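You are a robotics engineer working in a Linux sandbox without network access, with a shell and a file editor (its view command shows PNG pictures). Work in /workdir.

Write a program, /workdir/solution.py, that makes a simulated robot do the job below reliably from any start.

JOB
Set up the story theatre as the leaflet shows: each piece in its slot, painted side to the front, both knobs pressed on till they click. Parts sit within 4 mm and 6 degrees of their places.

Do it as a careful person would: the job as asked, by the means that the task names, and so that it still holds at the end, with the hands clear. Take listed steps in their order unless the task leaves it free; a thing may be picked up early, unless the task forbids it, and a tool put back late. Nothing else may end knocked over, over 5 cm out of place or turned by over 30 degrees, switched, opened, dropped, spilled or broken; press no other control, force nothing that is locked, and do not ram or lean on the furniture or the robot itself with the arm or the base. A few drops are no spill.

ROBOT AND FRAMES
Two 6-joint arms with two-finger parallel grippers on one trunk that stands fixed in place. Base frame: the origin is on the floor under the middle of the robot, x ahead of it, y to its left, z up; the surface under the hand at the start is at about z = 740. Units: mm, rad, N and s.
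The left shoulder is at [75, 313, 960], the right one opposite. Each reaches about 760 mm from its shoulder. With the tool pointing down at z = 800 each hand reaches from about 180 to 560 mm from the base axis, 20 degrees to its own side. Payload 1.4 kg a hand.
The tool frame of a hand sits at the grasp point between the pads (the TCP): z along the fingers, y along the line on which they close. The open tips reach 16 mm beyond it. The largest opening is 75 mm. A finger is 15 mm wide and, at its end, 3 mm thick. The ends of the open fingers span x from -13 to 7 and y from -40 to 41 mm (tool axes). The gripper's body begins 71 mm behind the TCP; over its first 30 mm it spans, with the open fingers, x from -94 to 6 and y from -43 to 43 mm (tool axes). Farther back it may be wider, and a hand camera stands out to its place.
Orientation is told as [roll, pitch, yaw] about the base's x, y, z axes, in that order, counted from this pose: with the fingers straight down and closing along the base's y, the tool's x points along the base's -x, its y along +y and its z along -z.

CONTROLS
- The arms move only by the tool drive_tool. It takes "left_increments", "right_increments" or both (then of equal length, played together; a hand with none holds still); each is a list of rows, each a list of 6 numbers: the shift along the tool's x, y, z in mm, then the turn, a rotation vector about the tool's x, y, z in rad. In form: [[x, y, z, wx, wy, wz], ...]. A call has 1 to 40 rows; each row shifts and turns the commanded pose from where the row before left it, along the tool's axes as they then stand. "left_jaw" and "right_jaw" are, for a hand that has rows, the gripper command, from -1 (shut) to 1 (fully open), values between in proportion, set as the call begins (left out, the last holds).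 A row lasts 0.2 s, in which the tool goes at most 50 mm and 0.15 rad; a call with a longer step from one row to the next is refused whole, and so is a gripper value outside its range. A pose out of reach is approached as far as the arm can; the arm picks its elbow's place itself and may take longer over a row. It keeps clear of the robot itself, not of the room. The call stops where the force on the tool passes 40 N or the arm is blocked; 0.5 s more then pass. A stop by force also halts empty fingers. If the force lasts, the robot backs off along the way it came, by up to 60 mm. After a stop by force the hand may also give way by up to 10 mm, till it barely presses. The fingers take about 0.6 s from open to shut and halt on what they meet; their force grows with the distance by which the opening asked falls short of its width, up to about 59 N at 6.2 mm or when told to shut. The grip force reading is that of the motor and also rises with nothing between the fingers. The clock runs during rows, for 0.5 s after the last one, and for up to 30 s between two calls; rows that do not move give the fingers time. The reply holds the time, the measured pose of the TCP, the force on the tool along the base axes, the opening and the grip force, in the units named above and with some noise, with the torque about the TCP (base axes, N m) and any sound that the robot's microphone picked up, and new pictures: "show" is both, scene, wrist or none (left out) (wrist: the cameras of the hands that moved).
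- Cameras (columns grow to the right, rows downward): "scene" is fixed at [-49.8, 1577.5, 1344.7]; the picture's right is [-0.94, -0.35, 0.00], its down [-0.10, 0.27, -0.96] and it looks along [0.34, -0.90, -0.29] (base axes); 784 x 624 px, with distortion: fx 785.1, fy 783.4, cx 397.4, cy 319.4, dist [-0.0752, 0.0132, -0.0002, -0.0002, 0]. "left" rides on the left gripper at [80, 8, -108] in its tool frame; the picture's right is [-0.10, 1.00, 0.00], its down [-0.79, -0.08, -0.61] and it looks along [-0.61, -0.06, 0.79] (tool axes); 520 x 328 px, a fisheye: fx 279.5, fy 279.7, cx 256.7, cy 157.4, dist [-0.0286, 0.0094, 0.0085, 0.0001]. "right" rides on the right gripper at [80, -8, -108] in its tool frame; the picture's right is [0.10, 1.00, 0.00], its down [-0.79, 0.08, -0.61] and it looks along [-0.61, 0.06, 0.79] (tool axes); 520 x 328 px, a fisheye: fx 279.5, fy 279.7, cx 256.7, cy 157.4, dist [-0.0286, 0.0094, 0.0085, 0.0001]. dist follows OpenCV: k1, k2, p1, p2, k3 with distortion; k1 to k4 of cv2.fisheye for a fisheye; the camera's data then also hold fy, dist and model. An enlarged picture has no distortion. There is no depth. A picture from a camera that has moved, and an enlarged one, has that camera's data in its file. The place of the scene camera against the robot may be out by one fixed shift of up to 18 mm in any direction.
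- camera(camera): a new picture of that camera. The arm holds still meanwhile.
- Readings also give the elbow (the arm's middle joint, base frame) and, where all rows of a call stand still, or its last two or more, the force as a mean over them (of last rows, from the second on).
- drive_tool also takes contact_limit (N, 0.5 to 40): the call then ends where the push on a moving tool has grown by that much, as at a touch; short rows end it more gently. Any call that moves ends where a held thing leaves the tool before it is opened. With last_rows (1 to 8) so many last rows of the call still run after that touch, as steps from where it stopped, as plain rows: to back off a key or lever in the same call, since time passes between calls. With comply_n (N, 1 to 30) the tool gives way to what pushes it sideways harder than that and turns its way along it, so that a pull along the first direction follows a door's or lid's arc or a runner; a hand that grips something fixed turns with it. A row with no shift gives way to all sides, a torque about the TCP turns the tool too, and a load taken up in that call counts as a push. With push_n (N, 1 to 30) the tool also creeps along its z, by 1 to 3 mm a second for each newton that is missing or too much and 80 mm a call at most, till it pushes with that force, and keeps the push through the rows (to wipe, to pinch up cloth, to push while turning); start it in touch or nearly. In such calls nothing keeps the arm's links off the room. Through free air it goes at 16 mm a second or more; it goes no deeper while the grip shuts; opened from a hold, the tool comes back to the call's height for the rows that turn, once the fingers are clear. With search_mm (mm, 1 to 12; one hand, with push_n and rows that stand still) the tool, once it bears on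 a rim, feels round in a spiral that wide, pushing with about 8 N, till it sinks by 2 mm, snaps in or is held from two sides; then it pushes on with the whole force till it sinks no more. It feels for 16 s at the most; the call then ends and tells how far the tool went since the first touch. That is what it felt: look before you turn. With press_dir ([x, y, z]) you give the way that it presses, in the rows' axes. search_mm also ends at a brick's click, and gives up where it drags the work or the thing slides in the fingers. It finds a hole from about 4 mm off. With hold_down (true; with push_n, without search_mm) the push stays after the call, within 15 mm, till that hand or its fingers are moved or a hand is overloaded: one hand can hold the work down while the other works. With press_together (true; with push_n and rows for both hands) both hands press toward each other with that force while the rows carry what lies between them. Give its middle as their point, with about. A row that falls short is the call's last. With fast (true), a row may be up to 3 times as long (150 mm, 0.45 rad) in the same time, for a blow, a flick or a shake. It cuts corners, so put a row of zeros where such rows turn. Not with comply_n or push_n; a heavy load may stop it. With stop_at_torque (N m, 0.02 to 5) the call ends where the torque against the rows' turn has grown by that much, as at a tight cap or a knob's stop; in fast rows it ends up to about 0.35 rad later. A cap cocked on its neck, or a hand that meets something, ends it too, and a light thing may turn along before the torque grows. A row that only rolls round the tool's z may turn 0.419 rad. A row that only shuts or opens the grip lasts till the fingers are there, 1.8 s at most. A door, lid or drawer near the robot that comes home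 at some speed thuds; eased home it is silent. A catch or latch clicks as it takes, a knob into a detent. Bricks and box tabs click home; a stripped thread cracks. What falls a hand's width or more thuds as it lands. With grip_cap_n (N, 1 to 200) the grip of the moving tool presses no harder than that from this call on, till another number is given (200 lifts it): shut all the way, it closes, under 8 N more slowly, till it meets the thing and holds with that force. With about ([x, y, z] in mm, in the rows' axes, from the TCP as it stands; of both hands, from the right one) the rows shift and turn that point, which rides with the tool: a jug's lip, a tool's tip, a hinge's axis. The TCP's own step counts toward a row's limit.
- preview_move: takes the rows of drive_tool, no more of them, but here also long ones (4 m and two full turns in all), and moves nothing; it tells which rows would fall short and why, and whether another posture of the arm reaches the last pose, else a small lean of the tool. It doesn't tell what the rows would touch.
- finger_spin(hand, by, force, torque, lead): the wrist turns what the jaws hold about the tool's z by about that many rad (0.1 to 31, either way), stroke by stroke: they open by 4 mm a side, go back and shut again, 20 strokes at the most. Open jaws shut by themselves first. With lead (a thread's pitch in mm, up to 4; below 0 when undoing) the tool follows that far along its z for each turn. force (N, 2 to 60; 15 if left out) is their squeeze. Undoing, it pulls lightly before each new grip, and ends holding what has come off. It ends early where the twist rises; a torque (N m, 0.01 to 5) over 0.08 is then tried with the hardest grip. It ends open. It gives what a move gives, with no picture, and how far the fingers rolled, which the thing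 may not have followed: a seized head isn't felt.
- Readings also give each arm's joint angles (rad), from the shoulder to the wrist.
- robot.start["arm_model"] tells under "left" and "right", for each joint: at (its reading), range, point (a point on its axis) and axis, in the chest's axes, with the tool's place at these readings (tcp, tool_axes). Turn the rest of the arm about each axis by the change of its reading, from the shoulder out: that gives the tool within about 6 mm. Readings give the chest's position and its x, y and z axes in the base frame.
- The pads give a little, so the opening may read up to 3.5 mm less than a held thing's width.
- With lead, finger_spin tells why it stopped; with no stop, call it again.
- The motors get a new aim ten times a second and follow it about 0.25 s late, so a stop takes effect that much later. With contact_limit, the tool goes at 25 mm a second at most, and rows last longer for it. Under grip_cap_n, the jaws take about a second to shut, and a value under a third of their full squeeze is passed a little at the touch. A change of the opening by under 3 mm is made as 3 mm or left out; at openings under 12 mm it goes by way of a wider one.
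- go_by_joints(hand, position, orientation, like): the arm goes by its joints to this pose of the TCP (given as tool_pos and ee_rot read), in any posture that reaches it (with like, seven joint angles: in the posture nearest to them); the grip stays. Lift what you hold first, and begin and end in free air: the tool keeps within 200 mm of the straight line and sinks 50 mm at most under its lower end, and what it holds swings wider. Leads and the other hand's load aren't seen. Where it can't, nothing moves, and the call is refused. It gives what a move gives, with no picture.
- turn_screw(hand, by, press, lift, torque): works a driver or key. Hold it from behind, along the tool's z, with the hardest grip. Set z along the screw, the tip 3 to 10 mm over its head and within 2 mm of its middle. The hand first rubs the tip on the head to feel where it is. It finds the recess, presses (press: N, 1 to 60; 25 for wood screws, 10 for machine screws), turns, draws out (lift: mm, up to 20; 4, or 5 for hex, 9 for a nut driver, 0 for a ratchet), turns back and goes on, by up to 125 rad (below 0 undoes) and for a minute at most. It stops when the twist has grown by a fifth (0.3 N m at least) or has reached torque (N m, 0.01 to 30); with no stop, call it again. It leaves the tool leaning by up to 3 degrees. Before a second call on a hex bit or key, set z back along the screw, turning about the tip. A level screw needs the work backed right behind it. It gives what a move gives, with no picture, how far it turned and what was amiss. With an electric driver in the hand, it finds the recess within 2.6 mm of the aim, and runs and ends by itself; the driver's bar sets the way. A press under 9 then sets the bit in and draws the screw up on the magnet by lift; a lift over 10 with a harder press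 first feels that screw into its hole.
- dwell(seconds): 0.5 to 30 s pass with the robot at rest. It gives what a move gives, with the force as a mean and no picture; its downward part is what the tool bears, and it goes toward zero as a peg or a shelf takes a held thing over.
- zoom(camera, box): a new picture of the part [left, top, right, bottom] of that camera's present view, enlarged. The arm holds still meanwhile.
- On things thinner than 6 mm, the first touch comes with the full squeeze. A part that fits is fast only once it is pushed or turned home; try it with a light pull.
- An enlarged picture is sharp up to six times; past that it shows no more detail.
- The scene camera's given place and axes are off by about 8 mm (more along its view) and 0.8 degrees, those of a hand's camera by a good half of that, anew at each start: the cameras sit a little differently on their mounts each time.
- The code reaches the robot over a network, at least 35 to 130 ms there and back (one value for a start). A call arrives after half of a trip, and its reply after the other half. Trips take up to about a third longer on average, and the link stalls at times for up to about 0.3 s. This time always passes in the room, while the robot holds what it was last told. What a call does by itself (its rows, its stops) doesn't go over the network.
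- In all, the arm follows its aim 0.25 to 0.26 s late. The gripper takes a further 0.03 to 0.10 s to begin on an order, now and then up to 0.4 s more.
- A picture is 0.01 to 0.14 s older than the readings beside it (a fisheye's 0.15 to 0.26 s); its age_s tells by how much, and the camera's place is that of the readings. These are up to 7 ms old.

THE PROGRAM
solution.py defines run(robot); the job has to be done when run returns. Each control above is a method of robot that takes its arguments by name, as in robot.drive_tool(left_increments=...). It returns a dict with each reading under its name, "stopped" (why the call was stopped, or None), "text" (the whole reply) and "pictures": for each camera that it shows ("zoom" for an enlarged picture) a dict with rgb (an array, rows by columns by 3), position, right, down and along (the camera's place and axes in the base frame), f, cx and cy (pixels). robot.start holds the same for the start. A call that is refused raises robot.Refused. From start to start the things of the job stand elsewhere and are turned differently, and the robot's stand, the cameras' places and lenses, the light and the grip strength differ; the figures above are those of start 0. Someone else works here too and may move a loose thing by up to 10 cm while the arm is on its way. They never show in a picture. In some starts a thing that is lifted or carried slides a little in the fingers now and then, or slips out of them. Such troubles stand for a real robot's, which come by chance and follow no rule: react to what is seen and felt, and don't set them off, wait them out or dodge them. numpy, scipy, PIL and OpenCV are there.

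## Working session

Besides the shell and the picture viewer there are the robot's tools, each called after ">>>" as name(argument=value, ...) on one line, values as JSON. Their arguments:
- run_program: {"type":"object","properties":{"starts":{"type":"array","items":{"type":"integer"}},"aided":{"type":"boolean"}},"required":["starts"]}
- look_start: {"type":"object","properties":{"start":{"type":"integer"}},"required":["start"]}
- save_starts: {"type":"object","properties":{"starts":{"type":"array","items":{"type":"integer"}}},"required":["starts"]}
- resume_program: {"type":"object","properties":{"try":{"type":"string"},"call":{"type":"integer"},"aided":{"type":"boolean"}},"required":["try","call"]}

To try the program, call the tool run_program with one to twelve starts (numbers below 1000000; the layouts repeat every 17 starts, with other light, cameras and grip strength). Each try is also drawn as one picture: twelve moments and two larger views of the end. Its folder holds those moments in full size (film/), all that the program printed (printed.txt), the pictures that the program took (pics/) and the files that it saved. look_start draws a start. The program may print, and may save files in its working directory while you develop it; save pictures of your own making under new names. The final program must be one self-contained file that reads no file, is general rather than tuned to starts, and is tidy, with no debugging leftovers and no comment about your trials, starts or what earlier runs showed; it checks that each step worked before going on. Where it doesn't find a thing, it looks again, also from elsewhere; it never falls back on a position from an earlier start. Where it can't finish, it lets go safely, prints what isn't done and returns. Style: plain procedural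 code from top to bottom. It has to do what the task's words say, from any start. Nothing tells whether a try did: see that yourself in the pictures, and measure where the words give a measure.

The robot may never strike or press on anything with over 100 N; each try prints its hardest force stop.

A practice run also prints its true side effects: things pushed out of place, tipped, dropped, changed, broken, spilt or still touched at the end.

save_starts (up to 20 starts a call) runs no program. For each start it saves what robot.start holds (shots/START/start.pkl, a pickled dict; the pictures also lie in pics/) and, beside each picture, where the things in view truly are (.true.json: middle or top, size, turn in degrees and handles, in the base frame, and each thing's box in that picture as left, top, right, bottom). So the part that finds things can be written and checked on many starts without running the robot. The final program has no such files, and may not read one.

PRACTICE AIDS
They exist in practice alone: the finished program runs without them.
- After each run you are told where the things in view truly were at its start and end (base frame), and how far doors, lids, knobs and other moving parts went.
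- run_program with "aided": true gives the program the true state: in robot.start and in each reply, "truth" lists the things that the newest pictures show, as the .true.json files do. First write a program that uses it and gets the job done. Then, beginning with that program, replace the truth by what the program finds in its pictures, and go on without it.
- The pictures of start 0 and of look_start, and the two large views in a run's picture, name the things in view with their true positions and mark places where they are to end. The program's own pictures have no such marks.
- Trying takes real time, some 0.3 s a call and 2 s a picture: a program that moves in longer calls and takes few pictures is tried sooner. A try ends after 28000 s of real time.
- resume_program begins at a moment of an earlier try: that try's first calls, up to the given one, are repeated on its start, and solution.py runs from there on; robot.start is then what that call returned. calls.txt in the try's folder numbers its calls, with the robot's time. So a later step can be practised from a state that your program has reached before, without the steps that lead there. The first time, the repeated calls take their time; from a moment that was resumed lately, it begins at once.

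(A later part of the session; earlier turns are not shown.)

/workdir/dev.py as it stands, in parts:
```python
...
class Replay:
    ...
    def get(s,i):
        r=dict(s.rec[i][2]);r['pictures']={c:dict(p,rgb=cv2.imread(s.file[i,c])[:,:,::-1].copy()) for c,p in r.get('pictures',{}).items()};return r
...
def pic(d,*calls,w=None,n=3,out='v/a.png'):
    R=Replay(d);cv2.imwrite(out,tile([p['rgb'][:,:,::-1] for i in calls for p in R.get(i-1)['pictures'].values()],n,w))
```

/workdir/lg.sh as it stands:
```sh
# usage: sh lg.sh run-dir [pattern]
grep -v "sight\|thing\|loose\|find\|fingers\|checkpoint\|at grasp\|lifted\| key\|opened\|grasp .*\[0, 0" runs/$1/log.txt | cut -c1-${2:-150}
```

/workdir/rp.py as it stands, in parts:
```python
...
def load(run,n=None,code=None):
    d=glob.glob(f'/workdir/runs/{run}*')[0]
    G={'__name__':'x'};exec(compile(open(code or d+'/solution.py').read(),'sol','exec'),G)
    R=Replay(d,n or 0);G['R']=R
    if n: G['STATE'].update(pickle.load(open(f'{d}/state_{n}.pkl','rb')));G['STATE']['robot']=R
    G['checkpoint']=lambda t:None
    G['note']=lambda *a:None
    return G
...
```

```bash
cd /workdir && sh lg.sh 022_start61 170 | awk -F'[][]' '$2>=255 && $2<=430' | grep -v guess | head -120
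```

```text
[255]    TEXT stops so far: 1, the hardest at 40 N
[258] measured gate [ -0.71   3.61   9.34 -21.42  -2.72   0.68] 
[258]   true [-0.12  1.35 -3.94]
[258]    TEXT stops so far: 1, the hardest at 40 N
[259]    TEXT stops so far: 1, the hardest at 40 N
[260]    TEXT stops so far: 1, the hardest at 40 N
[261]    TEXT stops so far: 1, the hardest at 40 N
[262] pressed [ 1.9  -0.98 -0.64  0.02 -0.3   0.46] [-4.45  2.68  8.8 ] None
[264] measured gate [-0.26  0.11  0.11  0.13 -0.16  0.51] 
[264]    TEXT stops so far: 1, the hardest at 40 N
[265]    TEXT stops so far: 1, the hardest at 40 N
[268] placed gate [-0.26  0.13 -0.01 -0.03  0.01  0.4 ] [-0.01 -0.01]
[268] grasp left tree [0.33, 12, 0.0, 0.45, 0.42]
[268]    TEXT stops so far: 1, the hardest at 40 N
[269]    TEXT stops so far: 1, the hardest at 40 N
[271]    TEXT stops so far: 1, the hardest at 40 N
[273]    TEXT stops so far: 1, the hardest at 40 N
[274]    TEXT stops so far: 1, the hardest at 40 N
[275]    TEXT stops so far: 1, the hardest at 40 N
[276] shut 7.0 [-0.87  0.23  0.21 -0.12  0.16 -0.12]
[276]    TEXT stops so far: 1, the hardest at 40 N
[277]    TEXT stops so far: 1, the hardest at 40 N
[278]    TEXT stops so far: 1, the hardest at 40 N
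[279]    TEXT stops so far: 1, the hardest at 40 N
[282] measured tree [-5.99 -0.77 45.83 -0.12  1.61 -0.14] 
[282]    TEXT stops so far: 1, the hardest at 40 N
[284]    TEXT stops so far: 1, the hardest at 40 N
[285]    TEXT stops so far: 1, the hardest at 40 N
[286]    TEXT stops so far: 1, the hardest at 40 N
[287] corner (-1, 1) 18.0 [3.85 4.18 1.24]
[287]    TEXT stops so far: 1, the hardest at 40 N
[288]    TEXT stops so far: 1, the hardest at 40 N
[289]    TEXT stops so far: 1, the hardest at 40 N
[290]    TEXT stops so far: 1, the hardest at 40 N
[291]    TEXT stops so far: 1, the hardest at 40 N
[292]    TEXT stops so far: 1, the hardest at 40 N
[293]    TEXT stops so far: 1, the hardest at 40 N
[294]    TEXT stops so far: 1, the hardest at 40 N
[295]    TEXT stops so far: 1, the hardest at 40 N
[296]    TEXT stops so far: 1, the hardest at 40 N
[299] measured tree [ -0.68   3.64   9.44 -22.61  -3.24   0.42] 
[299]   true [ 0.04  1.55 -3.96]
[299]    TEXT stops so far: 1, the hardest at 40 N
[300]    TEXT stops so far: 1, the hardest at 40 N
[301]    TEXT stops so far: 1, the hardest at 40 N
[302]    TEXT stops so far: 1, the hardest at 40 N
[303]    TEXT stops so far: 1, the hardest at 40 N
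[304] pressed [ 2.33  1.59 -0.75  0.59 -0.61  0.27] [-1.66  1.86  8.07] None
[306] measured tree [ 0.15 -0.12  0.08  1.13 -0.3   0.8 ] 
[306]    TEXT left hand out of reach, approached as far as the arm can: row 1 (row 1: the arm can't take that pose from this posture; short by 0.0 mm and 0.052 rad)
[306]    TEXT stops so far: 1, the hardest at 40 N
[307]    TEXT stops so far: 1, the hardest at 40 N
[310] placed tree [ 0.02 -0.52  0.26  3.1  -0.11  0.02] [0.26 0.26]
[310] grasp left backdrop [0.24, -12, 0.0, 0.3, 0.24]
[310]    TEXT stops so far: 1, the hardest at 40 N
[311]    TEXT stops so far: 1, the hardest at 40 N
[313]    TEXT stops so far: 1, the hardest at 40 N
[314]    TEXT stops so far: 1, the hardest at 40 N
[316]    TEXT stops so far: 1, the hardest at 40 N
[317]    TEXT stops so far: 1, the hardest at 40 N
[318] shut 7.4 [-0.94  0.42  0.1   0.01  0.15 -0.  ]
[318]    TEXT stops so far: 1, the hardest at 40 N
[319]    TEXT stops so far: 1, the hardest at 40 N
[320]    TEXT stops so far: 1, the hardest at 40 N
[321]    TEXT stops so far: 1, the hardest at 40 N
[322]    TEXT stops so far: 1, the hardest at 40 N
[323]    TEXT stops so far: 1, the hardest at 40 N
[326] wider l stage 6 0.21 0.21 [ 0.09 -0.27 -0.  ]
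[326] wider l stage 3 0.21 0.21 [-18.68 -24.25  -0.03]
[326] wider rz stage 6 0.16 0.18 [-0.07  0.06 -0.  ]
[326] wider rz stage 3 0.16 0.23 [ 7.8  25.41 -0.06]
[326] TROUBLE the stage is not where it had been
[326]    TEXT stops so far: 1, the hardest at 40 N
[328] wider r board 6 0.15 0.15 [-0.18  0.29 -0.  ]
[328] wider r board 3 0.15 0.15 [ -6.63 -16.55   0.  ]
[328] wider r stage 6 0.19 0.18 [-2.51 -0.58 -0.01]
[328] wider r stage 3 0.19 0.22 [ 5.66 16.96  0.02]
[328]    TEXT stops so far: 1, the hardest at 40 N
[330] wider r board 6 0.16 0.17 [-0.15  0.35  0.  ]
[330] wider r board 3 0.16 0.15 [ -5.23 -13.97   0.01]
[330] wider r stage 6 0.21 0.2 [-2.83 -0.04  0.04]
[330] wider r stage 3 0.21 0.17 [ 3.96 16.99  0.01]
[330]    TEXT stops so far: 1, the hardest at 40 N
[332] wider r board 6 0.07 0.14 [0.07 0.51 0.  ]
[332] wider r board 3 0.07 0.13 [ -3.64 -20.48  -0.  ]
[332] wider r tray 6 0.11 0.12 [-0.31 -2.07 -0.  ]
[332] wider r tray 3 0.11 0.13 [ -9.35 -21.77  -0.06]
[332] wider r stage 6 0.17 0.23 [-8.86  7.46  0.02]
[332] wider r stage 3 0.17 0.25 [-2.65 32.58 -0.05]
[332]    TEXT stops so far: 1, the hardest at 40 N
[334] wider r tray 6 0.14 0.26 [-0.51 -4.73 -0.02]
[334] wider r tray 3 0.14 0.28 [-17.18 -19.16  -0.08]
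[334] wider r stage 6 0.24 0.25 [-7.4   3.16 -0.02]
[334] wider r stage 3 0.24 0.28 [ 1.69 22.13 -0.04]
[334]    TEXT stops so far: 1, the hardest at 40 N
[336] wider r board 6 0.12 0.16 [-0.72  0.73  0.  ]
[336] wider r board 3 0.12 0.13 [20.06  6.85  0.03]
[336] wider r tray 6 0.1 0.18 [ 0.86 -3.83 -0.01]
[336] wider r tray 3 0.1 0.24 [-12.23 -17.53  -0.07]
[336] wider r stage 6 0.18 0.2 [ 4.99 -1.16  0.01]
[336] wider r stage 3 0.18 0.18 [ 6.97 12.83 -0.03]
[336]    TEXT stops so far: 1, the hardest at 40 N
[338] wider r board 6 0.66 0.62 [-0.09 -0.04 -0.  ]
[338] wider r board 3 0.66 0.64 [ 2.68  1.8  -0.  ]
[338] wider r tray 6 0.14 0.17 [2.03 0.99 0.01]
[338] wider r tray 3 0.14 0.17 [13.22 14.13  0.02]
[338] wider r stage 6 0.29 0.31 [ 2.1   0.12 -0.02]
[338] wider r stage 3 0.29 0.35 [ 0.57  8.68 -0.04]
[339]    TEXT stops so far: 1, the hardest at 40 N
[340]    TEXT stops so far: 1, the hardest at 40 N
[342] wider l stage 6 0.65 0.77 [-1.04  0.93 -0.  ]
[342] wider l tray 6 0.1 0.15 [-1.24 -3.    0.  ]
[342] wider l tray 3 0.1 0.1 [0.88 1.86 0.03]
[342]    TEXT stops so far: 1, the hardest at 40 N
[343]    TEXT stops so far: 1, the hardest at 40 N
[344]    TEXT stops so far: 1, the hardest at 40 N
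[345]    TEXT stops so far: 1, the hardest at 40 N
[346] TROUBLE the backdrop cannot be handed over
[346]    TEXT stops so far: 1, the hardest at 40 N
[348] wider l tray 6 0.1 0.17 [-0.73 -1.38 -0.01]
```

```bash
cd /workdir && sed -i 's/grep -v "sight/grep -v "stops so far\\|sight/' lg.sh && sh lg.sh 022_start61 260 | awk -F'[][]' '$2<=140 || ($2>=316 && $2<=326)' | grep -v "guess\|wider\|measured\|corner\|true\|pressed" | head -70; grep -n "" runs/022_start61/calls.txt | sed -n 318,328p | cut -c1-200
```

```text
[19] (184.0, 0.0) {'stage': array([371.,  97.,  35.]), 'board': array([ 384.,  459., -103.]), 'tray': array([ 412., -206.,  -88.]), 'arch': array([ 408., -125., -178.]), 'left knob': array([ 343., -283., -179.]), 'right knob': array([ 332., -171.,   91.])}
[19] working place [329.99  90.13 -89.88]
[19] way stage 37 21.3
[19] pinch left [ -6.23  41.     8.27   0.   -15.     0.  ] 29.6 9 37 37
[27] over [ 0.09 -0.71  0.57  0.05 -0.04 -0.01]
[29] in [-1.18 -1.06 -1.35  0.07 -0.09 -0.07] None
[30] pinched 29.2
[31] slid [ 2.76  2.4  -0.25  0.81 -0.1   0.72] [-5.44  4.04 -3.44] None
[34] now [332.17  90.27 -89.11] [329.99  90.13 -89.88]
[34] way board 10 21.64
[34] pinch left [  0.   -45.    25.27  23.49  -0.   178.46] 8 40.0 10 10
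[40] over [ 0.48 -0.65 -0.22 -0.18  0.29 -0.1 ]
[42] in [ 0.33  0.1  -0.11  0.07  0.05 -0.32] None
[43] pinched 7.0
[44] slid [-3.81  3.13  0.25  0.16  1.56 -1.95] [2.81 3.39 0.88] None
[47] now [374.89 397.18 -88.12] [371.97 391.26 274.81]
[47] grasp left hare [0.34, 12, 0.0, 0.39, 0.44]
[55] shut 7.4 [ 0.15  0.53  0.59 -0.04  0.07  0.17]
[85] placed hare [ 0.23 -0.04  0.12 -0.28  0.26  0.03] [0.12 0.12]
[85] grasp left duck [0.44, -12, 0.0, 0.18, 0.44]
[85] grasp left duck [0.44, -12, 0.0, 0.18, 0.44]
[95] shut 7.4 [ 0.34  0.01  0.38  0.02  0.08 -0.08]
[131] placed duck [-0.16  0.03 -0.17 -0.19 -0.12  1.01] [-0.17 -0.17]
[131] grasp left sheep [0.22, 12, 0.0, 0.45, 0.32]
[139] shut 7.0 [-0.19  1.05  0.28 -0.11 -0.01  0.4 ]
[318] shut 7.4 [-0.94  0.42  0.1   0.01  0.15 -0.  ]
[326] TROUBLE the stage is not where it had been
318:318 645.3 s drive_tool
319:319 648.9 s drive_tool
320:320 655.0 s drive_tool
321:321 659.0 s drive_tool
322:322 661.1 s drive_tool
323:323 663.1 s drive_tool
324:324 668.6 s drive_tool
325:325 668.7 s camera
326:326 668.9 s zoom
327:327 675.2 s drive_tool
328:328 675.3 s camera
```

View /workdir/runs/022_start61/film.png

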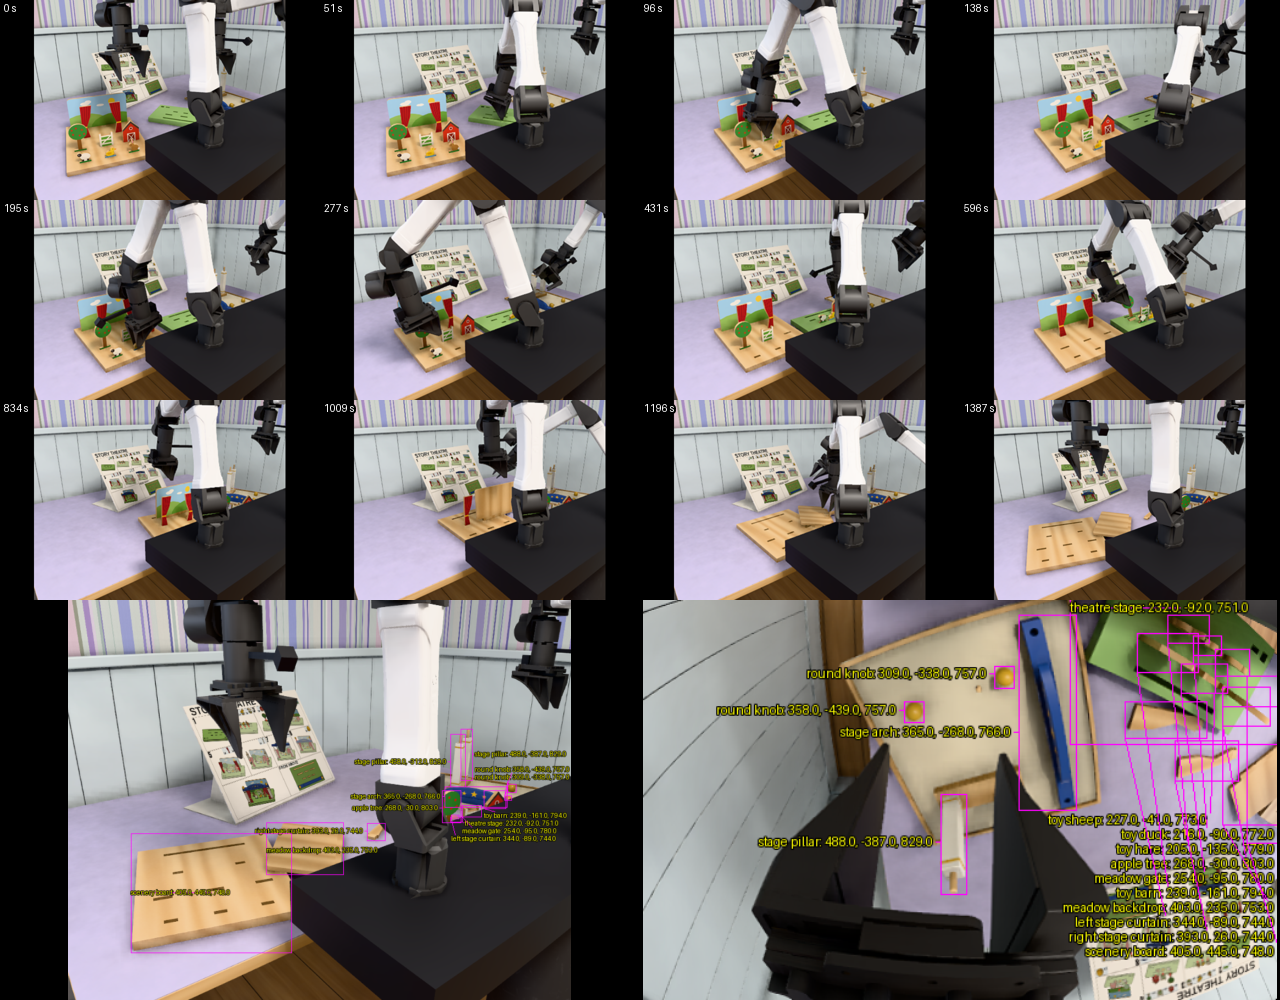

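```bash
cd /workdir && cat rp.py; ls runs/022_start61 | head -50; ls runs/022_start61/pics | sed -n 95,112p; python3 - <<'E'
import pickle,numpy as np
s,R=pickle.load(open('/workdir/runs/022_start61/rec.pkl','rb'))
for i in list(range(144,152))+list(range(314,327)):
    n,k,r=R[i]
    print(i+1,n,[ (a,len(b)) for a,b in k.items() if 'incr' in a],r.get('time'),r.get('stopped'),r.get('left_tool_pos'),r.get('left_ft_force'),r.get('left_finger_gap'),r.get('right_tool_pos'),r.get('heard'))
for i,(n,k,r) in enumerate(R):
    if r.get('stopped') or r.get('heard'): print(i+1,r.get('stopped'),r.get('heard'),r['time'])
E
```

```text
"""replay helpers: G=load(run, n) gives the run's own code with the state at checkpoint n"""
import dev,pickle,numpy as np,cv2,glob,sys
from dev import Replay,tile
def load(run,n=None,code=None):
    d=glob.glob(f'/workdir/runs/{run}*')[0]
    G={'__name__':'x'};exec(compile(open(code or d+'/solution.py').read(),'sol','exec'),G)
    R=Replay(d,n or 0);G['R']=R
    if n: G['STATE'].update(pickle.load(open(f'{d}/state_{n}.pkl','rb')));G['STATE']['robot']=R
    G['checkpoint']=lambda t:None
    G['note']=lambda *a:None
    return G
def over(G,view,names,scale=2,cols=((255,0,255),(0,255,0),(0,0,255),(255,255,0))):
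    im=cv2.resize(view['rgb'][:,:,::-1],None,fx=scale,fy=scale,interpolation=cv2.INTER_CUBIC)
    for n,c in zip(names,cols):
        rows=G['seen_edges'](view,[(G['MODELS'][n],G['where'](n))],np.eye(4),G['things']([n]),1500)
        for u in (G['pixels'](view,rows[:,:3])+.5)*scale-.5: cv2.circle(im,(int(round(u[0])),int(round(u[1]))),0,c,-1)
    return im
def crop(G,view,im,pt,scale,half):
    u,v=np.int32(G['pixels'](view,np.array(pt))*scale);im=np.pad(im,((half,half),(half,half),(0,0)))
    return im[v:v+2*half,u:u+2*half]
calls.txt
film
film.png
log.txt
pics
printed.txt
rec.pkl
solution.py
state_103.pkl
state_131.pkl
state_140.pkl
state_147.pkl
state_173.pkl
state_182.pkl
state_189.pkl
state_213.pkl
state_236.pkl
state_241.pkl
state_268.pkl
state_277.pkl
state_282.pkl
state_310.pkl
state_319.pkl
state_338.pkl
state_346.pkl
state_360.pkl
state_367.pkl
state_382.pkl
state_393.pkl
state_406.pkl
state_453.pkl
state_455.pkl
state_456.pkl
state_457.pkl
state_458.pkl
state_459.pkl
state_460.pkl
state_492.pkl
state_500.pkl
state_517.pkl
state_524.pkl
state_558.pkl
state_559.pkl
state_56.pkl
state_560.pkl
state_561.pkl
state_60.pkl
state_85.pkl
state_96.pkl
180_left.json
180_left.png
195_left.json
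195_left.png
196_zoom.json
196_zoom.png
201_left.json
201_left.png
202_zoom.json
202_zoom.png
206_left.json
206_left.png
207_zoom.json
207_zoom.png
210_left.json
210_left.png
214_left.json
214_left.png
145 drive_tool [('right_increments', 10)] 303.0 None [332.1, 137.0, 845.2] [1.1, 0.3, 0.3] 7.0 [228.4, 30.7, 970.9] None
146 camera [] None None None None None None None
147 zoom [] None None None None None None None
148 drive_tool [('left_increments', 18)] 307.8 None [340.0, 136.2, 810.3] [-5.8, -1.1, 2.1] 7.0 [228.4, 30.7, 970.8] None
149 camera [] None None None None None None None
150 drive_tool [('left_increments', 7)] 310.0 None [335.4, 138.0, 803.6] [-1.5, -0.5, 2.4] 7.0 [228.4, 30.7, 970.8] None
151 drive_tool [('left_increments', 5)] 311.6 None [335.8, 137.4, 802.4] [-1.2, 0.9, 0.3] 7.0 [228.4, 30.7, 970.8] None
152 drive_tool [('left_increments', 5)] 313.3 None [339.1, 137.9, 803.5] [-4.6, -0.6, 1.1] 7.0 [228.4, 30.7, 970.8] None
315 drive_tool [('left_increments', 13)] 641.8 None [513.9, 403.0, 849.7] [-0.4, 0.3, 3.0] 25.2 [271.2, 61.5, 950.3] None
316 camera [] None None None None None None None
317 drive_tool [('left_increments', 5)] 643.6 None [511.9, 394.4, 841.8] [0.1, 0.4, 2.5] 25.2 [271.2, 61.4, 950.3] None
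318 drive_tool [('left_increments', 4)] 645.3 None [511.5, 394.4, 841.6] [4.2, 2.1, 3.2] 7.4 [271.2, 61.5, 950.3] None
319 drive_tool [('left_increments', 15)] 648.9 None [511.4, 394.5, 864.3] [1.0, 0.1, -4.5] 7.4 [271.2, 61.5, 950.3] None
320 drive_tool [('right_increments', 27)] 655.0 None [511.3, 394.4, 864.4] [1.0, 0.6, -4.3] 7.4 [272.7, -407.0, 1001.5] None
321 drive_tool [('left_increments', 17)] 659.0 None [418.6, 107.4, 896.3] [9.7, -1.8, -5.2] 7.8 [272.6, -407.1, 1001.7] None
322 drive_tool [('left_increments', 7)] 661.1 None [404.0, 80.1, 899.4] [8.0, -3.7, -0.6] 7.4 [272.6, -407.1, 1001.7] None
323 drive_tool [('left_increments', 7)] 663.1 None [410.2, 88.7, 898.0] [0.0, -0.1, -1.5] 7.4 [272.6, -407.1, 1001.7] None
324 drive_tool [('right_increments', 22)] 668.6 None [410.2, 88.8, 898.0] [0.0, -0.3, -0.6] 7.4 [305.9, -8.6, 944.9] None
325 camera [] None None None None None None None
326 zoom [] None None None None None None None
327 drive_tool [('right_increments', 25)] 675.2 None [410.2, 88.8, 898.0] [-0.5, 0.5, -0.4] 7.4 [237.8, 44.4, 982.2] None
222 stopped in row 1 (left hand): the force on the tool passed its limit at 40 N (the readings are from after the stop); the commanded pose is now the measured one None 452.7
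```

```bash
cd /workdir && sh lg.sh 022_start61 260 | awk -F'[][]' '($2>=213 && $2<=237)' | grep -v "guess" | head -30;  grep "^\[\(30[0-9]\|31[0-9]\)\]" runs/022_start61/log.txt | grep -v "stops so\| key" | cut -c1-150; python3 - <<'E'
import cv2,numpy as np,glob
d='/workdir/runs/022_start61/pics/'
f=[d+n for n in ('308_left.png','309_zoom.png','325_left.png','326_zoom.png')]
print(sorted(glob.glob(d+'3[012]*png')))
E
```

```text
[213] placed barn [-0.25  0.42 -0.04 -0.1  -0.11  0.29] [-0.04 -0.04]
[213] grasp left gate [0.4, -18, 0.0, 0.16, 0.42]
[213] way board 3 15.29
[213] pinch left [  0.   -45.    25.27  23.49  -0.   178.46] 8 40.0 3 3
[219] over [ 0.09  0.92 -0.48 -0.11  0.12  0.03]
[221] in [-0.43 -1.25  0.57 -0.07  0.12 -0.03] None
[221]    TEXT stopped in row 1 (left hand): the force on the tool passed its limit at 40 N (the readings are from after the stop); the commanded pose is now the measured one
[222] pinched 7.0
[223] slid [ 0.96  1.42  1.35  0.38  0.02 -0.54] [-3.25 -1.52  0.46] None
[226] now [373.58 400.49 -87.73] [371.96 411.49 -85.26]
[226] grasp left gate [0.4, -18, 0.0, 0.16, 0.42]
[235] shut 7.0 [ 0.07 -0.44  0.67  0.05 -0.17 -0.3 ]
[304] pressed [ 2.33  1.59 -0.75  0.59 -0.61  0.27] [-1.66  1.86  8.07] None
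[306] sight l stage 0.89
[306] sight rz stage 0.95
[306] thing tree 0.93 [-0.17 -0.18 -0.13  0.2   0.11 -0.45]
[306] measured tree [ 0.15 -0.12  0.08  1.13 -0.3   0.8 ] 
[306]    TEXT left hand out of reach, approached as far as the arm can: row 1 (row 1: the arm can't take that pose from this posture; short by 0.0 mm 
[307] opened [ 0.07 -1.74 -1.25  0.41  0.13  0.15]
[310] sight l stage 0.93
[310] sight rz stage 0.95
[310] thing tree 0.95 [-0.13 -0.4   0.19  1.97  0.18 -0.78]
[310] placed tree [ 0.02 -0.52  0.26  3.1  -0.11  0.02] [0.26 0.26]
[310] checkpoint done tree
[310] grasp left backdrop [0.24, -12, 0.0, 0.3, 0.24]
[313] sight l board 0.89
[313] thing backdrop 0.91 [ 0.01  0.01  0.06 -0.02 -0.02 -0.06]
[316] sight l board 0.9
[316] thing backdrop 1.0 [-0.   -0.    0.13 -0.02  0.09 -0.  ]
[317] at grasp [-0.98  0.8  -0.08 -0.04  0.13  0.27]
[318] shut 7.4 [-0.94  0.42  0.1   0.01  0.15 -0.  ]
[319] lifted [ 0.59  0.25 -4.95] 7.4 None
[319] checkpoint taken backdrop
['/workdir/runs/022_start61/pics/305_left.png', '/workdir/runs/022_start61/pics/306_zoom.png', '/workdir/runs/022_start61/pics/309_left.png', '/workdir/runs/022_start61/pics/310_zoom.png', '/workdir/runs/022_start61/pics/313_left.png', '/workdir/runs/022_start61/pics/315_left.png', '/workdir/runs/022_start61/pics/324_left.png', '/workdir/runs/022_start61/pics/325_zoom.png', '/workdir/runs/022_start61/pics/327_left.png']
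```

```bash
cd /workdir && ls runs/022_start61/pics | grep png | tr '\n' ' ' | cut -c900-1500; python3 - <<'E'
import cv2,numpy as np,glob
d='/workdir/runs/022_start61/pics/'
f=[d+n for n in ('309_left.png','310_zoom.png','324_left.png','325_zoom.png')]
ims=[cv2.resize(cv2.imread(x),(520,328)) for x in f]
cv2.imwrite('v/a.png',np.vstack([np.hstack(ims[:2]),np.hstack(ims[2:])]))
E
```

```text
.png 268_left.png 272_left.png 280_left.png 281_zoom.png 283_left.png 298_left.png 299_zoom.png 305_left.png 306_zoom.png 309_left.png 310_zoom.png 313_left.png 315_left.png 324_left.png 325_zoom.png 327_left.png 342_left.png 343_zoom.png 349_left.png 350_zoom.png 353_left.png 354_zoom.png 358_left.png 361_left.png 371_left.png 372_zoom.png 374_right.png 376_right.png 378_right.png 380_right.png 382_right.png 384_right.png 385_left.png 389_left.png 395_left.png 396_zoom.png 398_left.png 399_zoom.png 403_left.png 405_left.png 409_left.png 411_left.png 417_left.png 418_zoom.png 420_left.png 421_z
```

View /workdir/v/a.png

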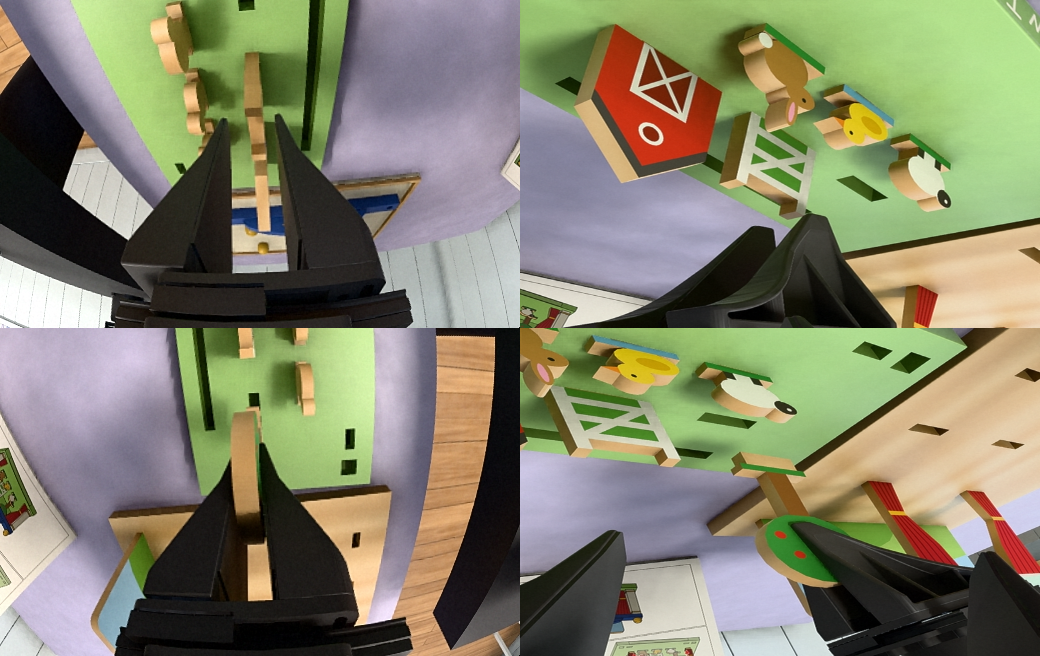

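```bash
cd /workdir && grep -n "class Replay" -A32 dev.py | cut -c1-220
```

```text
20:class Replay:
21-    """Gives the recorded replies of a run, in order."""
22-    class Refused(Exception): pass
23-    def __init__(s,d,at=0):
24-        s.start,s.rec=pickle.load(open(d+'/rec.pkl','rb'));s.i=at;s.d=d
25-        fs=[f for f in sorted(glob.glob(d+'/pics/*.png'),key=lambda f:int(f.split('/')[-1].split('_')[0])) if not f.split('/')[-1].startswith('000_')]
26-        s.file={};k=len(fs)-sum(len(r[2].get('pictures',{})) for r in s.rec)
27-        for i,r in enumerate(s.rec):
28-            for c in r[2].get('pictures',{}): s.file[i,c]=fs[k];k+=1
29-    def get(s,i):
30-        r=dict(s.rec[i][2]);r['pictures']={c:dict(p,rgb=cv2.imread(s.file[i,c])[:,:,::-1].copy()) for c,p in r.get('pictures',{}).items()};return r
31-    def __getattr__(s,n):
32-        def f(**k):
33-            assert s.rec[s.i][0]==n,(s.i,n,s.rec[s.i][0]);s.i+=1;return s.get(s.i-1)
34-        return f
35-def load_state(d,n):
36-    STATE.clear();STATE.update(pickle.load(open(f'{d}/state_{n}.pkl','rb')));STATE['robot']=Replay(d,n)
37-def pic(d,*calls,w=None,n=3,out='v/a.png'):
38-    R=Replay(d);cv2.imwrite(out,tile([p['rgb'][:,:,::-1] for i in calls for p in R.get(i-1)['pictures'].values()],n,w))
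```

```bash
cd /workdir && python3 -c "
import dev
dev.pic('runs/022_start61',309,310,313,325,326,342,w=430,n=3)"
```

```text
(no output)
```

View /workdir/v/a.png

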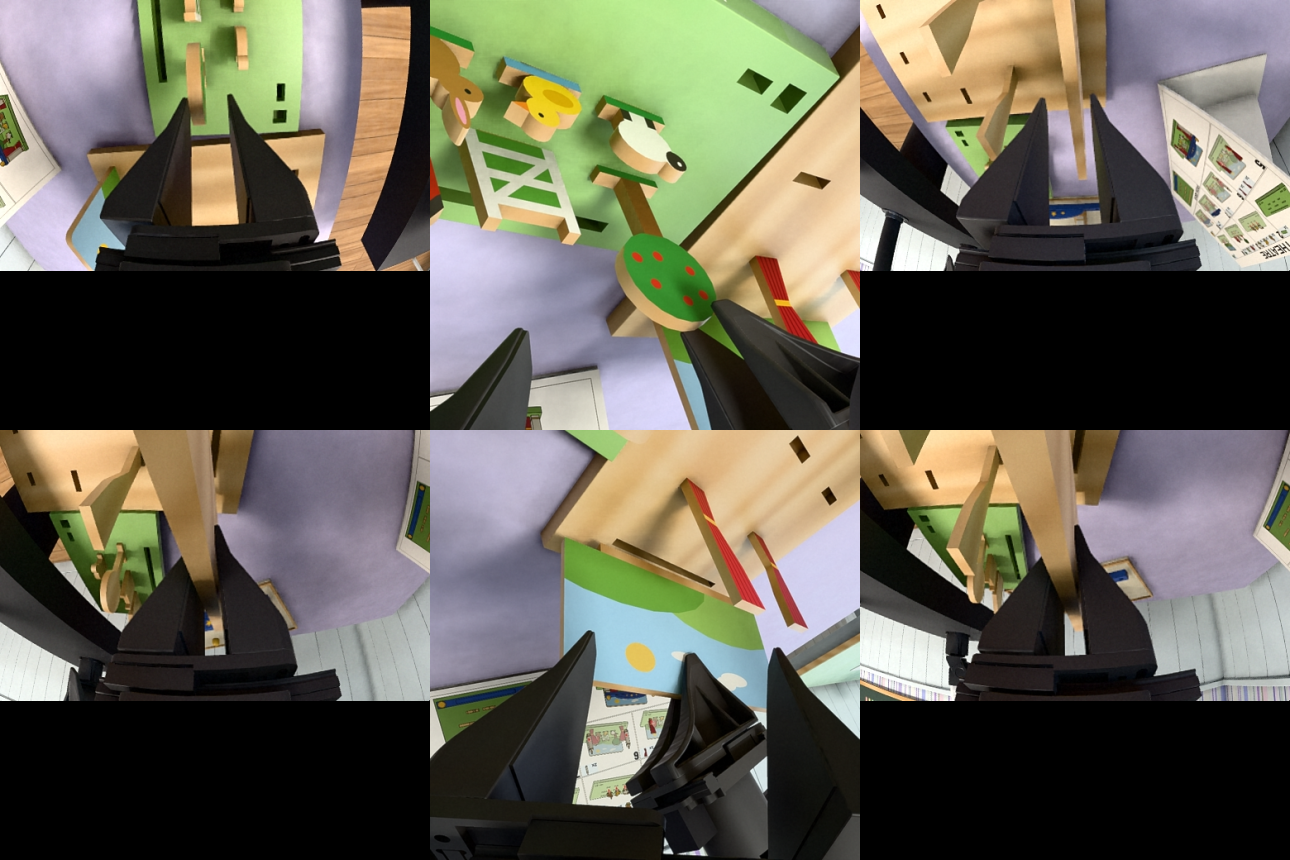

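```bash
cd /workdir && python3 -c "
import dev
dev.pic('runs/022_start54',575,590,595,594,602,623,w=400,n=3)"; grep "^\[\(57[5-9]\|58[0-9]\|59[0-9]\|60[0-9]\)\]" runs/022_start54/log.txt | grep -v "stops so" | cut -c1-150 | head -60; sh lg.sh 022_start54 200 | head -14
```

```text
[575] sight r stage 0.9
[575] sight lz stage 0.88
[575] thing right pillar 0.77 [ 0.63  0.96  0.54  0.54 -0.21 -0.78]
[575] measured right pillar [-0.08  1.21 48.38  1.26  0.02 -0.6 ] 
[575] checkpoint above right pillar
[577] sight r stage 0.84
[578] corner (1, 1) 10.52 [3.32 2.31 1.17]
[579]  key [3.5 2.8] [ 3.96  1.92 -2.15] [-10.46  10.42   0.72] [0.24 0.51 1.93] None
[580]  key [3.5 2.8] [ 4.65  2.51 -2.8 ] [-10.55  10.59   0.77] [-0.46 -0.65  4.12] None
[581]  key [3.5 2.8] [ 4.28  2.37 -2.81] [-10.54  10.55   0.65] [-1.56 -1.38  4.21] None
[582]  key [-6.5  2.8] [ 2.71  1.97 -2.84] [-10.77  11.89   0.92] [4.6  3.48 2.85] None
[583]  key [-15.06   2.8 ] [ 1.68  1.56 -3.16] [-10.78  13.35   1.12] [4.46 3.89 2.6 ] None
[584]  key [-22.08   2.8 ] [-0.85  1.94 -3.56] [-10.85  14.12   1.18] [3.55 4.   4.09] None
[585]  key [-22.08   2.8 ] [-2.71  1.5  -5.43] [-11.05   3.97   1.15] [-3.34 -2.    3.4 ] None
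[586]  key [-22.08  -3.95] [-4.03 -0.2  -5.66] [-11.76   3.55   0.57] [-4.8   0.38  3.5 ] None
[587]  key [-22.08  -8.16] [-3.87 -0.25 -6.24] [-12.46   3.75   0.21] [-5.78 -0.4   4.4 ] None
[588]  key [-22.08 -12.27] [-3.78 -1.   -6.57] [-13.12   3.71  -0.01] [-6.5  -0.14  4.18] None
[590] sight r stage 0.79
[590] sight lz stage 0.81
[590] thing right pillar 0.73 [-0.96 -0.86 -0.32 -0.31  0.27  0.19]
[590] measured right pillar [  0.37   2.05   8.13 -13.38   4.34   0.18] 
[590]   true [ 0.63  0.96 -5.66]
[591]  key [-11.04 -12.27] [ 1.66  0.07 -5.24] [-8.14  2.66  0.57] [2.68 2.48 4.83] None
[592]  key [-5.52 -8.18] [ 1.92  1.35 -3.95] [-2.4   1.68  0.28] [ 4.37 -0.25  7.34] None
[593]  key [0. 0.] [ 2.49  2.35 -2.4 ] [-1.05  0.71  0.31] [5.47 0.25 5.13] None
[595] wider r stage 6 0.33 0.41 [ 1.41 -1.71  0.01]
[595] wider r stage 3 0.33 0.4 [-3.99  4.25  0.03]
[595] sight r stage 0.33
[595] wider lz stage 6 0.33 0.35 [2.12 1.56 0.  ]
[595] wider lz stage 3 0.33 0.32 [-3.56 -0.42  0.04]
[595] sight lz stage 0.33
[595] TROUBLE the stage is not where it had been
[598] sight l board 0.0
[598] sight l tray 0.74
[598] sight l stage 0.83
[598] checkpoint taken right pillar
[602] sight r stage 0.87
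[602] sight lz stage 0.91
[602] thing right pillar 0.69 [-2.35 -0.3   0.07 -0.17  1.08 -0.18]
[602] measured right pillar [-3.12  2.49 47.85 -0.05  1.34  0.68] 
[602] checkpoint above right pillar
[604] sight r stage 0.85
[605] corner (1, 1) 10.52 [2.63 3.75 1.35]
[606]  key [3.5 2.8] [ 2.99  3.   -1.86] [-10.58  10.23   1.12] [-1.12  0.01  2.21] None
[607]  key [3.5 2.8] [ 3.53  3.45 -2.33] [-10.59  10.39   1.25] [-0.85 -0.62  3.78] None
[608]  key [-6.29  2.8 ] [ 2.76  3.06 -2.47] [-10.8   11.9    1.29] [4.47 3.14 3.89] None
[609]  key [-14.93   2.8 ] [ 1.08  3.31 -2.61] [-10.85  13.15   1.59] [4.08 3.92 4.05] None
[18] (159.89757231063524, 0) {'stage': array([ 316.,    5., -175.]), 'board': array([ 368.,  383., -102.]), 'tray': array([ 337., -274.,  -92.]), 'arch': array([ 340., -194.,  178.]), 'left knob': arr
[18] working place [330.    26.07 -90.04]
[18] way stage 26 21.88
[18] pinch right [  2.23  41.     8.27  23.49  -0.   178.46] 29.6 9 26 26
[25] over [ 0.03 -0.13  0.87  0.06 -0.25  0.32]
[27] in [-2.2   0.98 -4.36 -0.13 -0.25  0.2 ] None
[28] pinched 29.1
[29] slid [-6.48 -0.28  2.38  0.25  1.36 -1.66] [-4.8  -3.55 -0.7 ] None
[32] now [327.32  29.82 -92.79] [330.    26.07 269.98]
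[32] grasp right hare [0.27, -48, 0.0, 0.42, 0.42]
[40] shut 7.4 [-0.74  0.41 -0.13 -0.11  0.01 -0.04]
[46] measured hare [-4.25  1.05 46.79 -0.86 -0.47 -0.9 ] 
[50] corner (-1, 1) 18.0 [3.2  3.33 1.13]
[59] measured hare [ -0.68   3.58   8.53 -22.3   -0.32  -0.53] 
```

View /workdir/v/a.png

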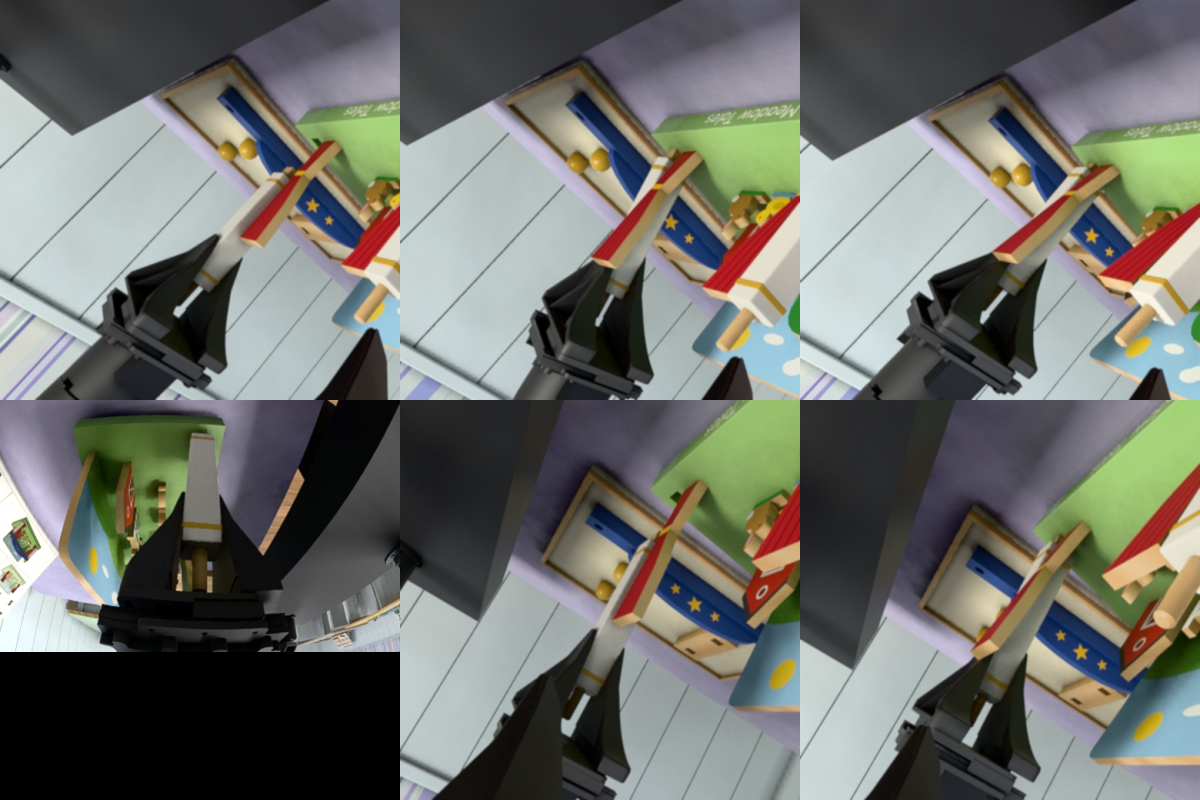

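```bash
cd /workdir && cat src/e_belief.py
```

```text
# ---------------------------------------------------------------- what is believed about the arms and the things

class Trouble(Exception):
    """A step did not work: what went wrong, and then any carriers that have to be sought again."""


CARRIERS = {'stage': 762, 'board': 756, 'tray': 746}  # the heights of their frames
PLAY = 0.25 * DEG  # the part of a joint's error that changes with the posture
UNKNOWNS = {**{(hand, kind): spread for hand in SIDE for kind, spread in (
    ('joints', [2.5 * DEG] * 6), ('play', [PLAY] * 6), ('camera', [4] * 3 + [0.3 * DEG] * 3))},
    **{name: [30, 30, 0.1] for name in CARRIERS}}
AT = {key: slice(end - len(spread), end)
      for (key, spread), end in zip(UNKNOWNS.items(), np.cumsum([len(s) for s in UNKNOWNS.values()]))}


def start_belief(robot):
    """A Kalman filter over the unknowns; 'on' holds what each other thing rides on, and its pose there."""
    spreads = np.concatenate(list(UNKNOWNS.values()))
    STATE.update(robot=robot, reply=robot.start, x=np.zeros(len(spreads)), P=np.diag(spreads**2), on={}, found=set(),
                 lost={}, fallen=set(), clicked=set(), width={}, heard='', troubles=0)
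    STATE['lens'] = {hand: make_view(robot.start['pictures'][hand]) for hand in SIDE}
    for hand, lens in STATE['lens'].items():
        lens['seat'] = inv(read_tool(hand)) @ lens['T']


def call(control, **arguments):
    """Use a control that moves or waits; the more an arm has moved, the less is known of its play."""
    before = {hand: read_joints(hand) for hand in SIDE}
    STATE['reply'] = getattr(STATE['robot'], control)(**arguments)
    STATE['heard'] += str(STATE['reply'].get('heard', ''))
    for hand in SIDE:
        at, kept = AT[hand, 'play'], math.exp(-np.abs(read_joints(hand) - before[hand]).sum() / 1.5 - 0.002)
        STATE['x'][at] *= kept
        STATE['P'][at] *= kept
        STATE['P'][:, at] *= kept
        STATE['P'][at, at] += np.eye(6) * PLAY**2 * (1 - kept**2)
    for hand in SIDE:
        for name in riders(hand):
            if read_gap(hand) < STATE['width'][hand] - 5:
                STATE['width'][hand] = read_gap(hand) + 1
                if read_gap(hand) < 4:
                    lose(name)
                raise Trouble(f'the {name} has slipped')
    return STATE['reply']


def lose(name):
    """Forget where a part is, but for where it was last."""
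    STATE['lost'][name] = where(name)
    del STATE['on'][name]


def disturb(name, mm):
    """A carrier may have been moved by about so much."""
    STATE['P'][AT[name], AT[name]] += np.diag([mm, mm, min(mm / 150, 0.1)]) ** 2


def joint_errors(hand, x=None):
    x = STATE['x'] if x is None else x
    return x[AT[hand, 'joints']] + x[AT[hand, 'play']]


def correction(hand, q, x=None):
    """What turns a pose that is read at these joints into the true one."""
    return forward(hand, q + joint_errors(hand, x)) @ inv(forward(hand, q))


def true_joints(hand):
    return read_joints(hand) + joint_errors(hand)


def camera_pose(view, x=None):
    x = STATE['x'] if x is None else x
    return correction(view['hand'], view['joints'], x) @ view['read'] @ twist(x[AT[view['hand'], 'camera']])


def where(name, x=None):
    """The believed pose of a hand's tool or of a thing."""
    x = STATE['x'] if x is None else x
    if name == 'table':
        return np.eye(4)
    if name in SIDE:
        return correction(name, read_joints(name), x) @ read_tool(name)
    if name in CARRIERS:
        return pose(*x[AT[name]][:2], CARRIERS[name], rz=x[AT[name]][2])
    parent, local = STATE['on'][name]
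    return where(parent, x) @ local


def put(name, parent, T):
    STATE['on'][name] = (parent, inv(where(parent)) @ T)


def riders(parent):
    return [name for name, (other, _) in STATE['on'].items() if other == parent]


def holder(name):
    """The hand that holds a part, if any."""
    return next((hand for hand in SIDE if name in riders(hand)), None)


def group(name, without=()):
    """A thing and what rides on it, as (model, pose in the thing's frame)."""
    own = [] if name in SIDE else [(MODELS[name], np.eye(4))]
    return own + [(MODELS[other], STATE['on'][other][1]) for other in riders(name) if other not in without]


def things(without=()):
    names = sorted(STATE['found']) + list(STATE['on'])
    return [(MODELS[name], where(name)) for name in names if name not in without]


def robot_parts(hand):
    return arm_parts(hand, true_joints(hand), read_gap(hand))


def hand_view(hand, picture):
    view = make_view(picture)
    return refresh(dict(view, hand=hand, read=view['T'], joints=read_joints(hand)))


def refresh(view):
    """Bring the view's camera pose, and the robot's parts that may hide things in it, up to date."""
    view['T'] = camera_pose(view)
    view['robot'] = placed(robot_parts(view['hand'])[1:4] + robot_parts(OTHER[view['hand']]), inv(view['T']))
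    return view


def look(hand, points=None):
    """A picture from a hand's camera; with points, an enlarged one round them."""
    if points is None:
        return hand_view(hand, STATE['robot'].camera(camera=hand)['pictures'][hand])
    lens = STATE['lens'][hand]
    uv = pixels(dict(lens, T=where(hand) @ lens['seat'] @ twist(STATE['x'][AT[hand, 'camera']])), points)
    half = np.clip(np.ptp(uv, axis=0).max() / 2 + 10, 60, 150)
    middle = np.clip((uv.min(0) + uv.max(0)) / 2, half, np.array(lens['rgb'].shape[1::-1]) - half)
    window = [int(v) for v in np.r_[middle - half, middle + half]]
    return hand_view(hand, STATE['robot'].zoom(camera=hand, box=window)['pictures']['zoom'])


def trial_fit(view, name, parts, scene, x, P, search=None):
    """Fit a carrier or the fingers in a view; gives the share of edges met and the filter's state after that."""
    def relative(state):
        return inv(camera_pose(view, state)) @ where(name, state)

    seen = relative(x)
    J = np.stack([untwist(inv(seen) @ relative(x + step)) / 1e-5 for step in np.eye(len(x)) * 1e-5], 1)
    before = J @ P @ J.T + slack(0.05, 0.05, 0.05, 0.01, 0.01, 0.01)
    view['T'] = camera_pose(view, x)
    T, share, after = fit([view], parts, view['T'] @ seen, before, scene, search)
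    gain = P @ J.T @ np.linalg.inv(before)
    for _ in range(3):
        x = x + gain @ untwist(inv(relative(x)) @ inv(view['T']) @ T)
    return share, x, P - gain @ (before - after) @ gain.T


def sight(view, name, without=(), above=-100):
    """Improve the belief from a carrier's edges above this height; tells whether it was seen about where it should be."""
    fixed = [other for other in riders(name) if other not in (*without, *STATE['fallen']) and
             (name == 'stage' or other not in LOOSE)]
    parts = [(dict(model, edges=model['edges'][model['edges'][:, 2] + T[2, 3] > above]), T)
             for model, T in group(name, set(riders(name)) - set(fixed))]
    scene = things([name] + fixed)
    share, x, P = trial_fit(view, name, parts, scene, STATE['x'], STATE['P'])
    for at, spread in ((AT[view['hand'], 'play'], [3 * PLAY] * 6), (AT[name], [10, 10, 3 * DEG])):
        if 0 < share < 0.72:
            wider = STATE['P'].copy()
            wider[at, at] += np.diag(spread) ** 2
            other = trial_fit(view, name, parts, scene, STATE['x'], wider)
            note('wider', view, name, len(spread), share, other[0], (other[1] - x)[AT[name]])
            if other[0] > max(share + 0.08, 0.62):
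                share, x, P = other
    note('sight', view, name, share)
    if share > 0.5:
        STATE.update(x=x, P=P)
    refresh(view)
    return share > 0.5


def sight_fingers(view):
    """The open fingers tell how the camera sits on the hand."""
    hand = view['hand']
    dark = np.repeat(np.clip(view['rgb'].max(2), 70, 120)[..., None], 3, 2)
    outline = make_view(dict(view, rgb=dark))
    share, x, P = trial_fit(outline, hand, [(dict(m, solids=[]), T) for m, T in finger_parts(np.eye(4), read_gap(hand))],
                            [], STATE['x'], STATE['P'])
    note('fingers', view, hand, share)
    if share > 0.6:
        STATE.update(x=x, P=P)
    refresh(view)
    return share > 0.6


def spread_about_middle(name, *spreads):
    about = adjoint(pose(*(MODELS[name]['low'] + MODELS[name]['high']) / 2))
    return about @ slack(*spreads) @ about.T


def sight_thing(views, name, covariance, least=0.5):
    """Improve the pose of a piece from these views; tells whether it was seen about where it should be."""
    T, share, after = fit([refresh(view) for view in views], group(name), where(name), covariance, things([name]))
    note('thing', name, share, de(where(name), T))
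    if share > least:
        put(name, STATE['on'][name][0], T)
    return share > least
```

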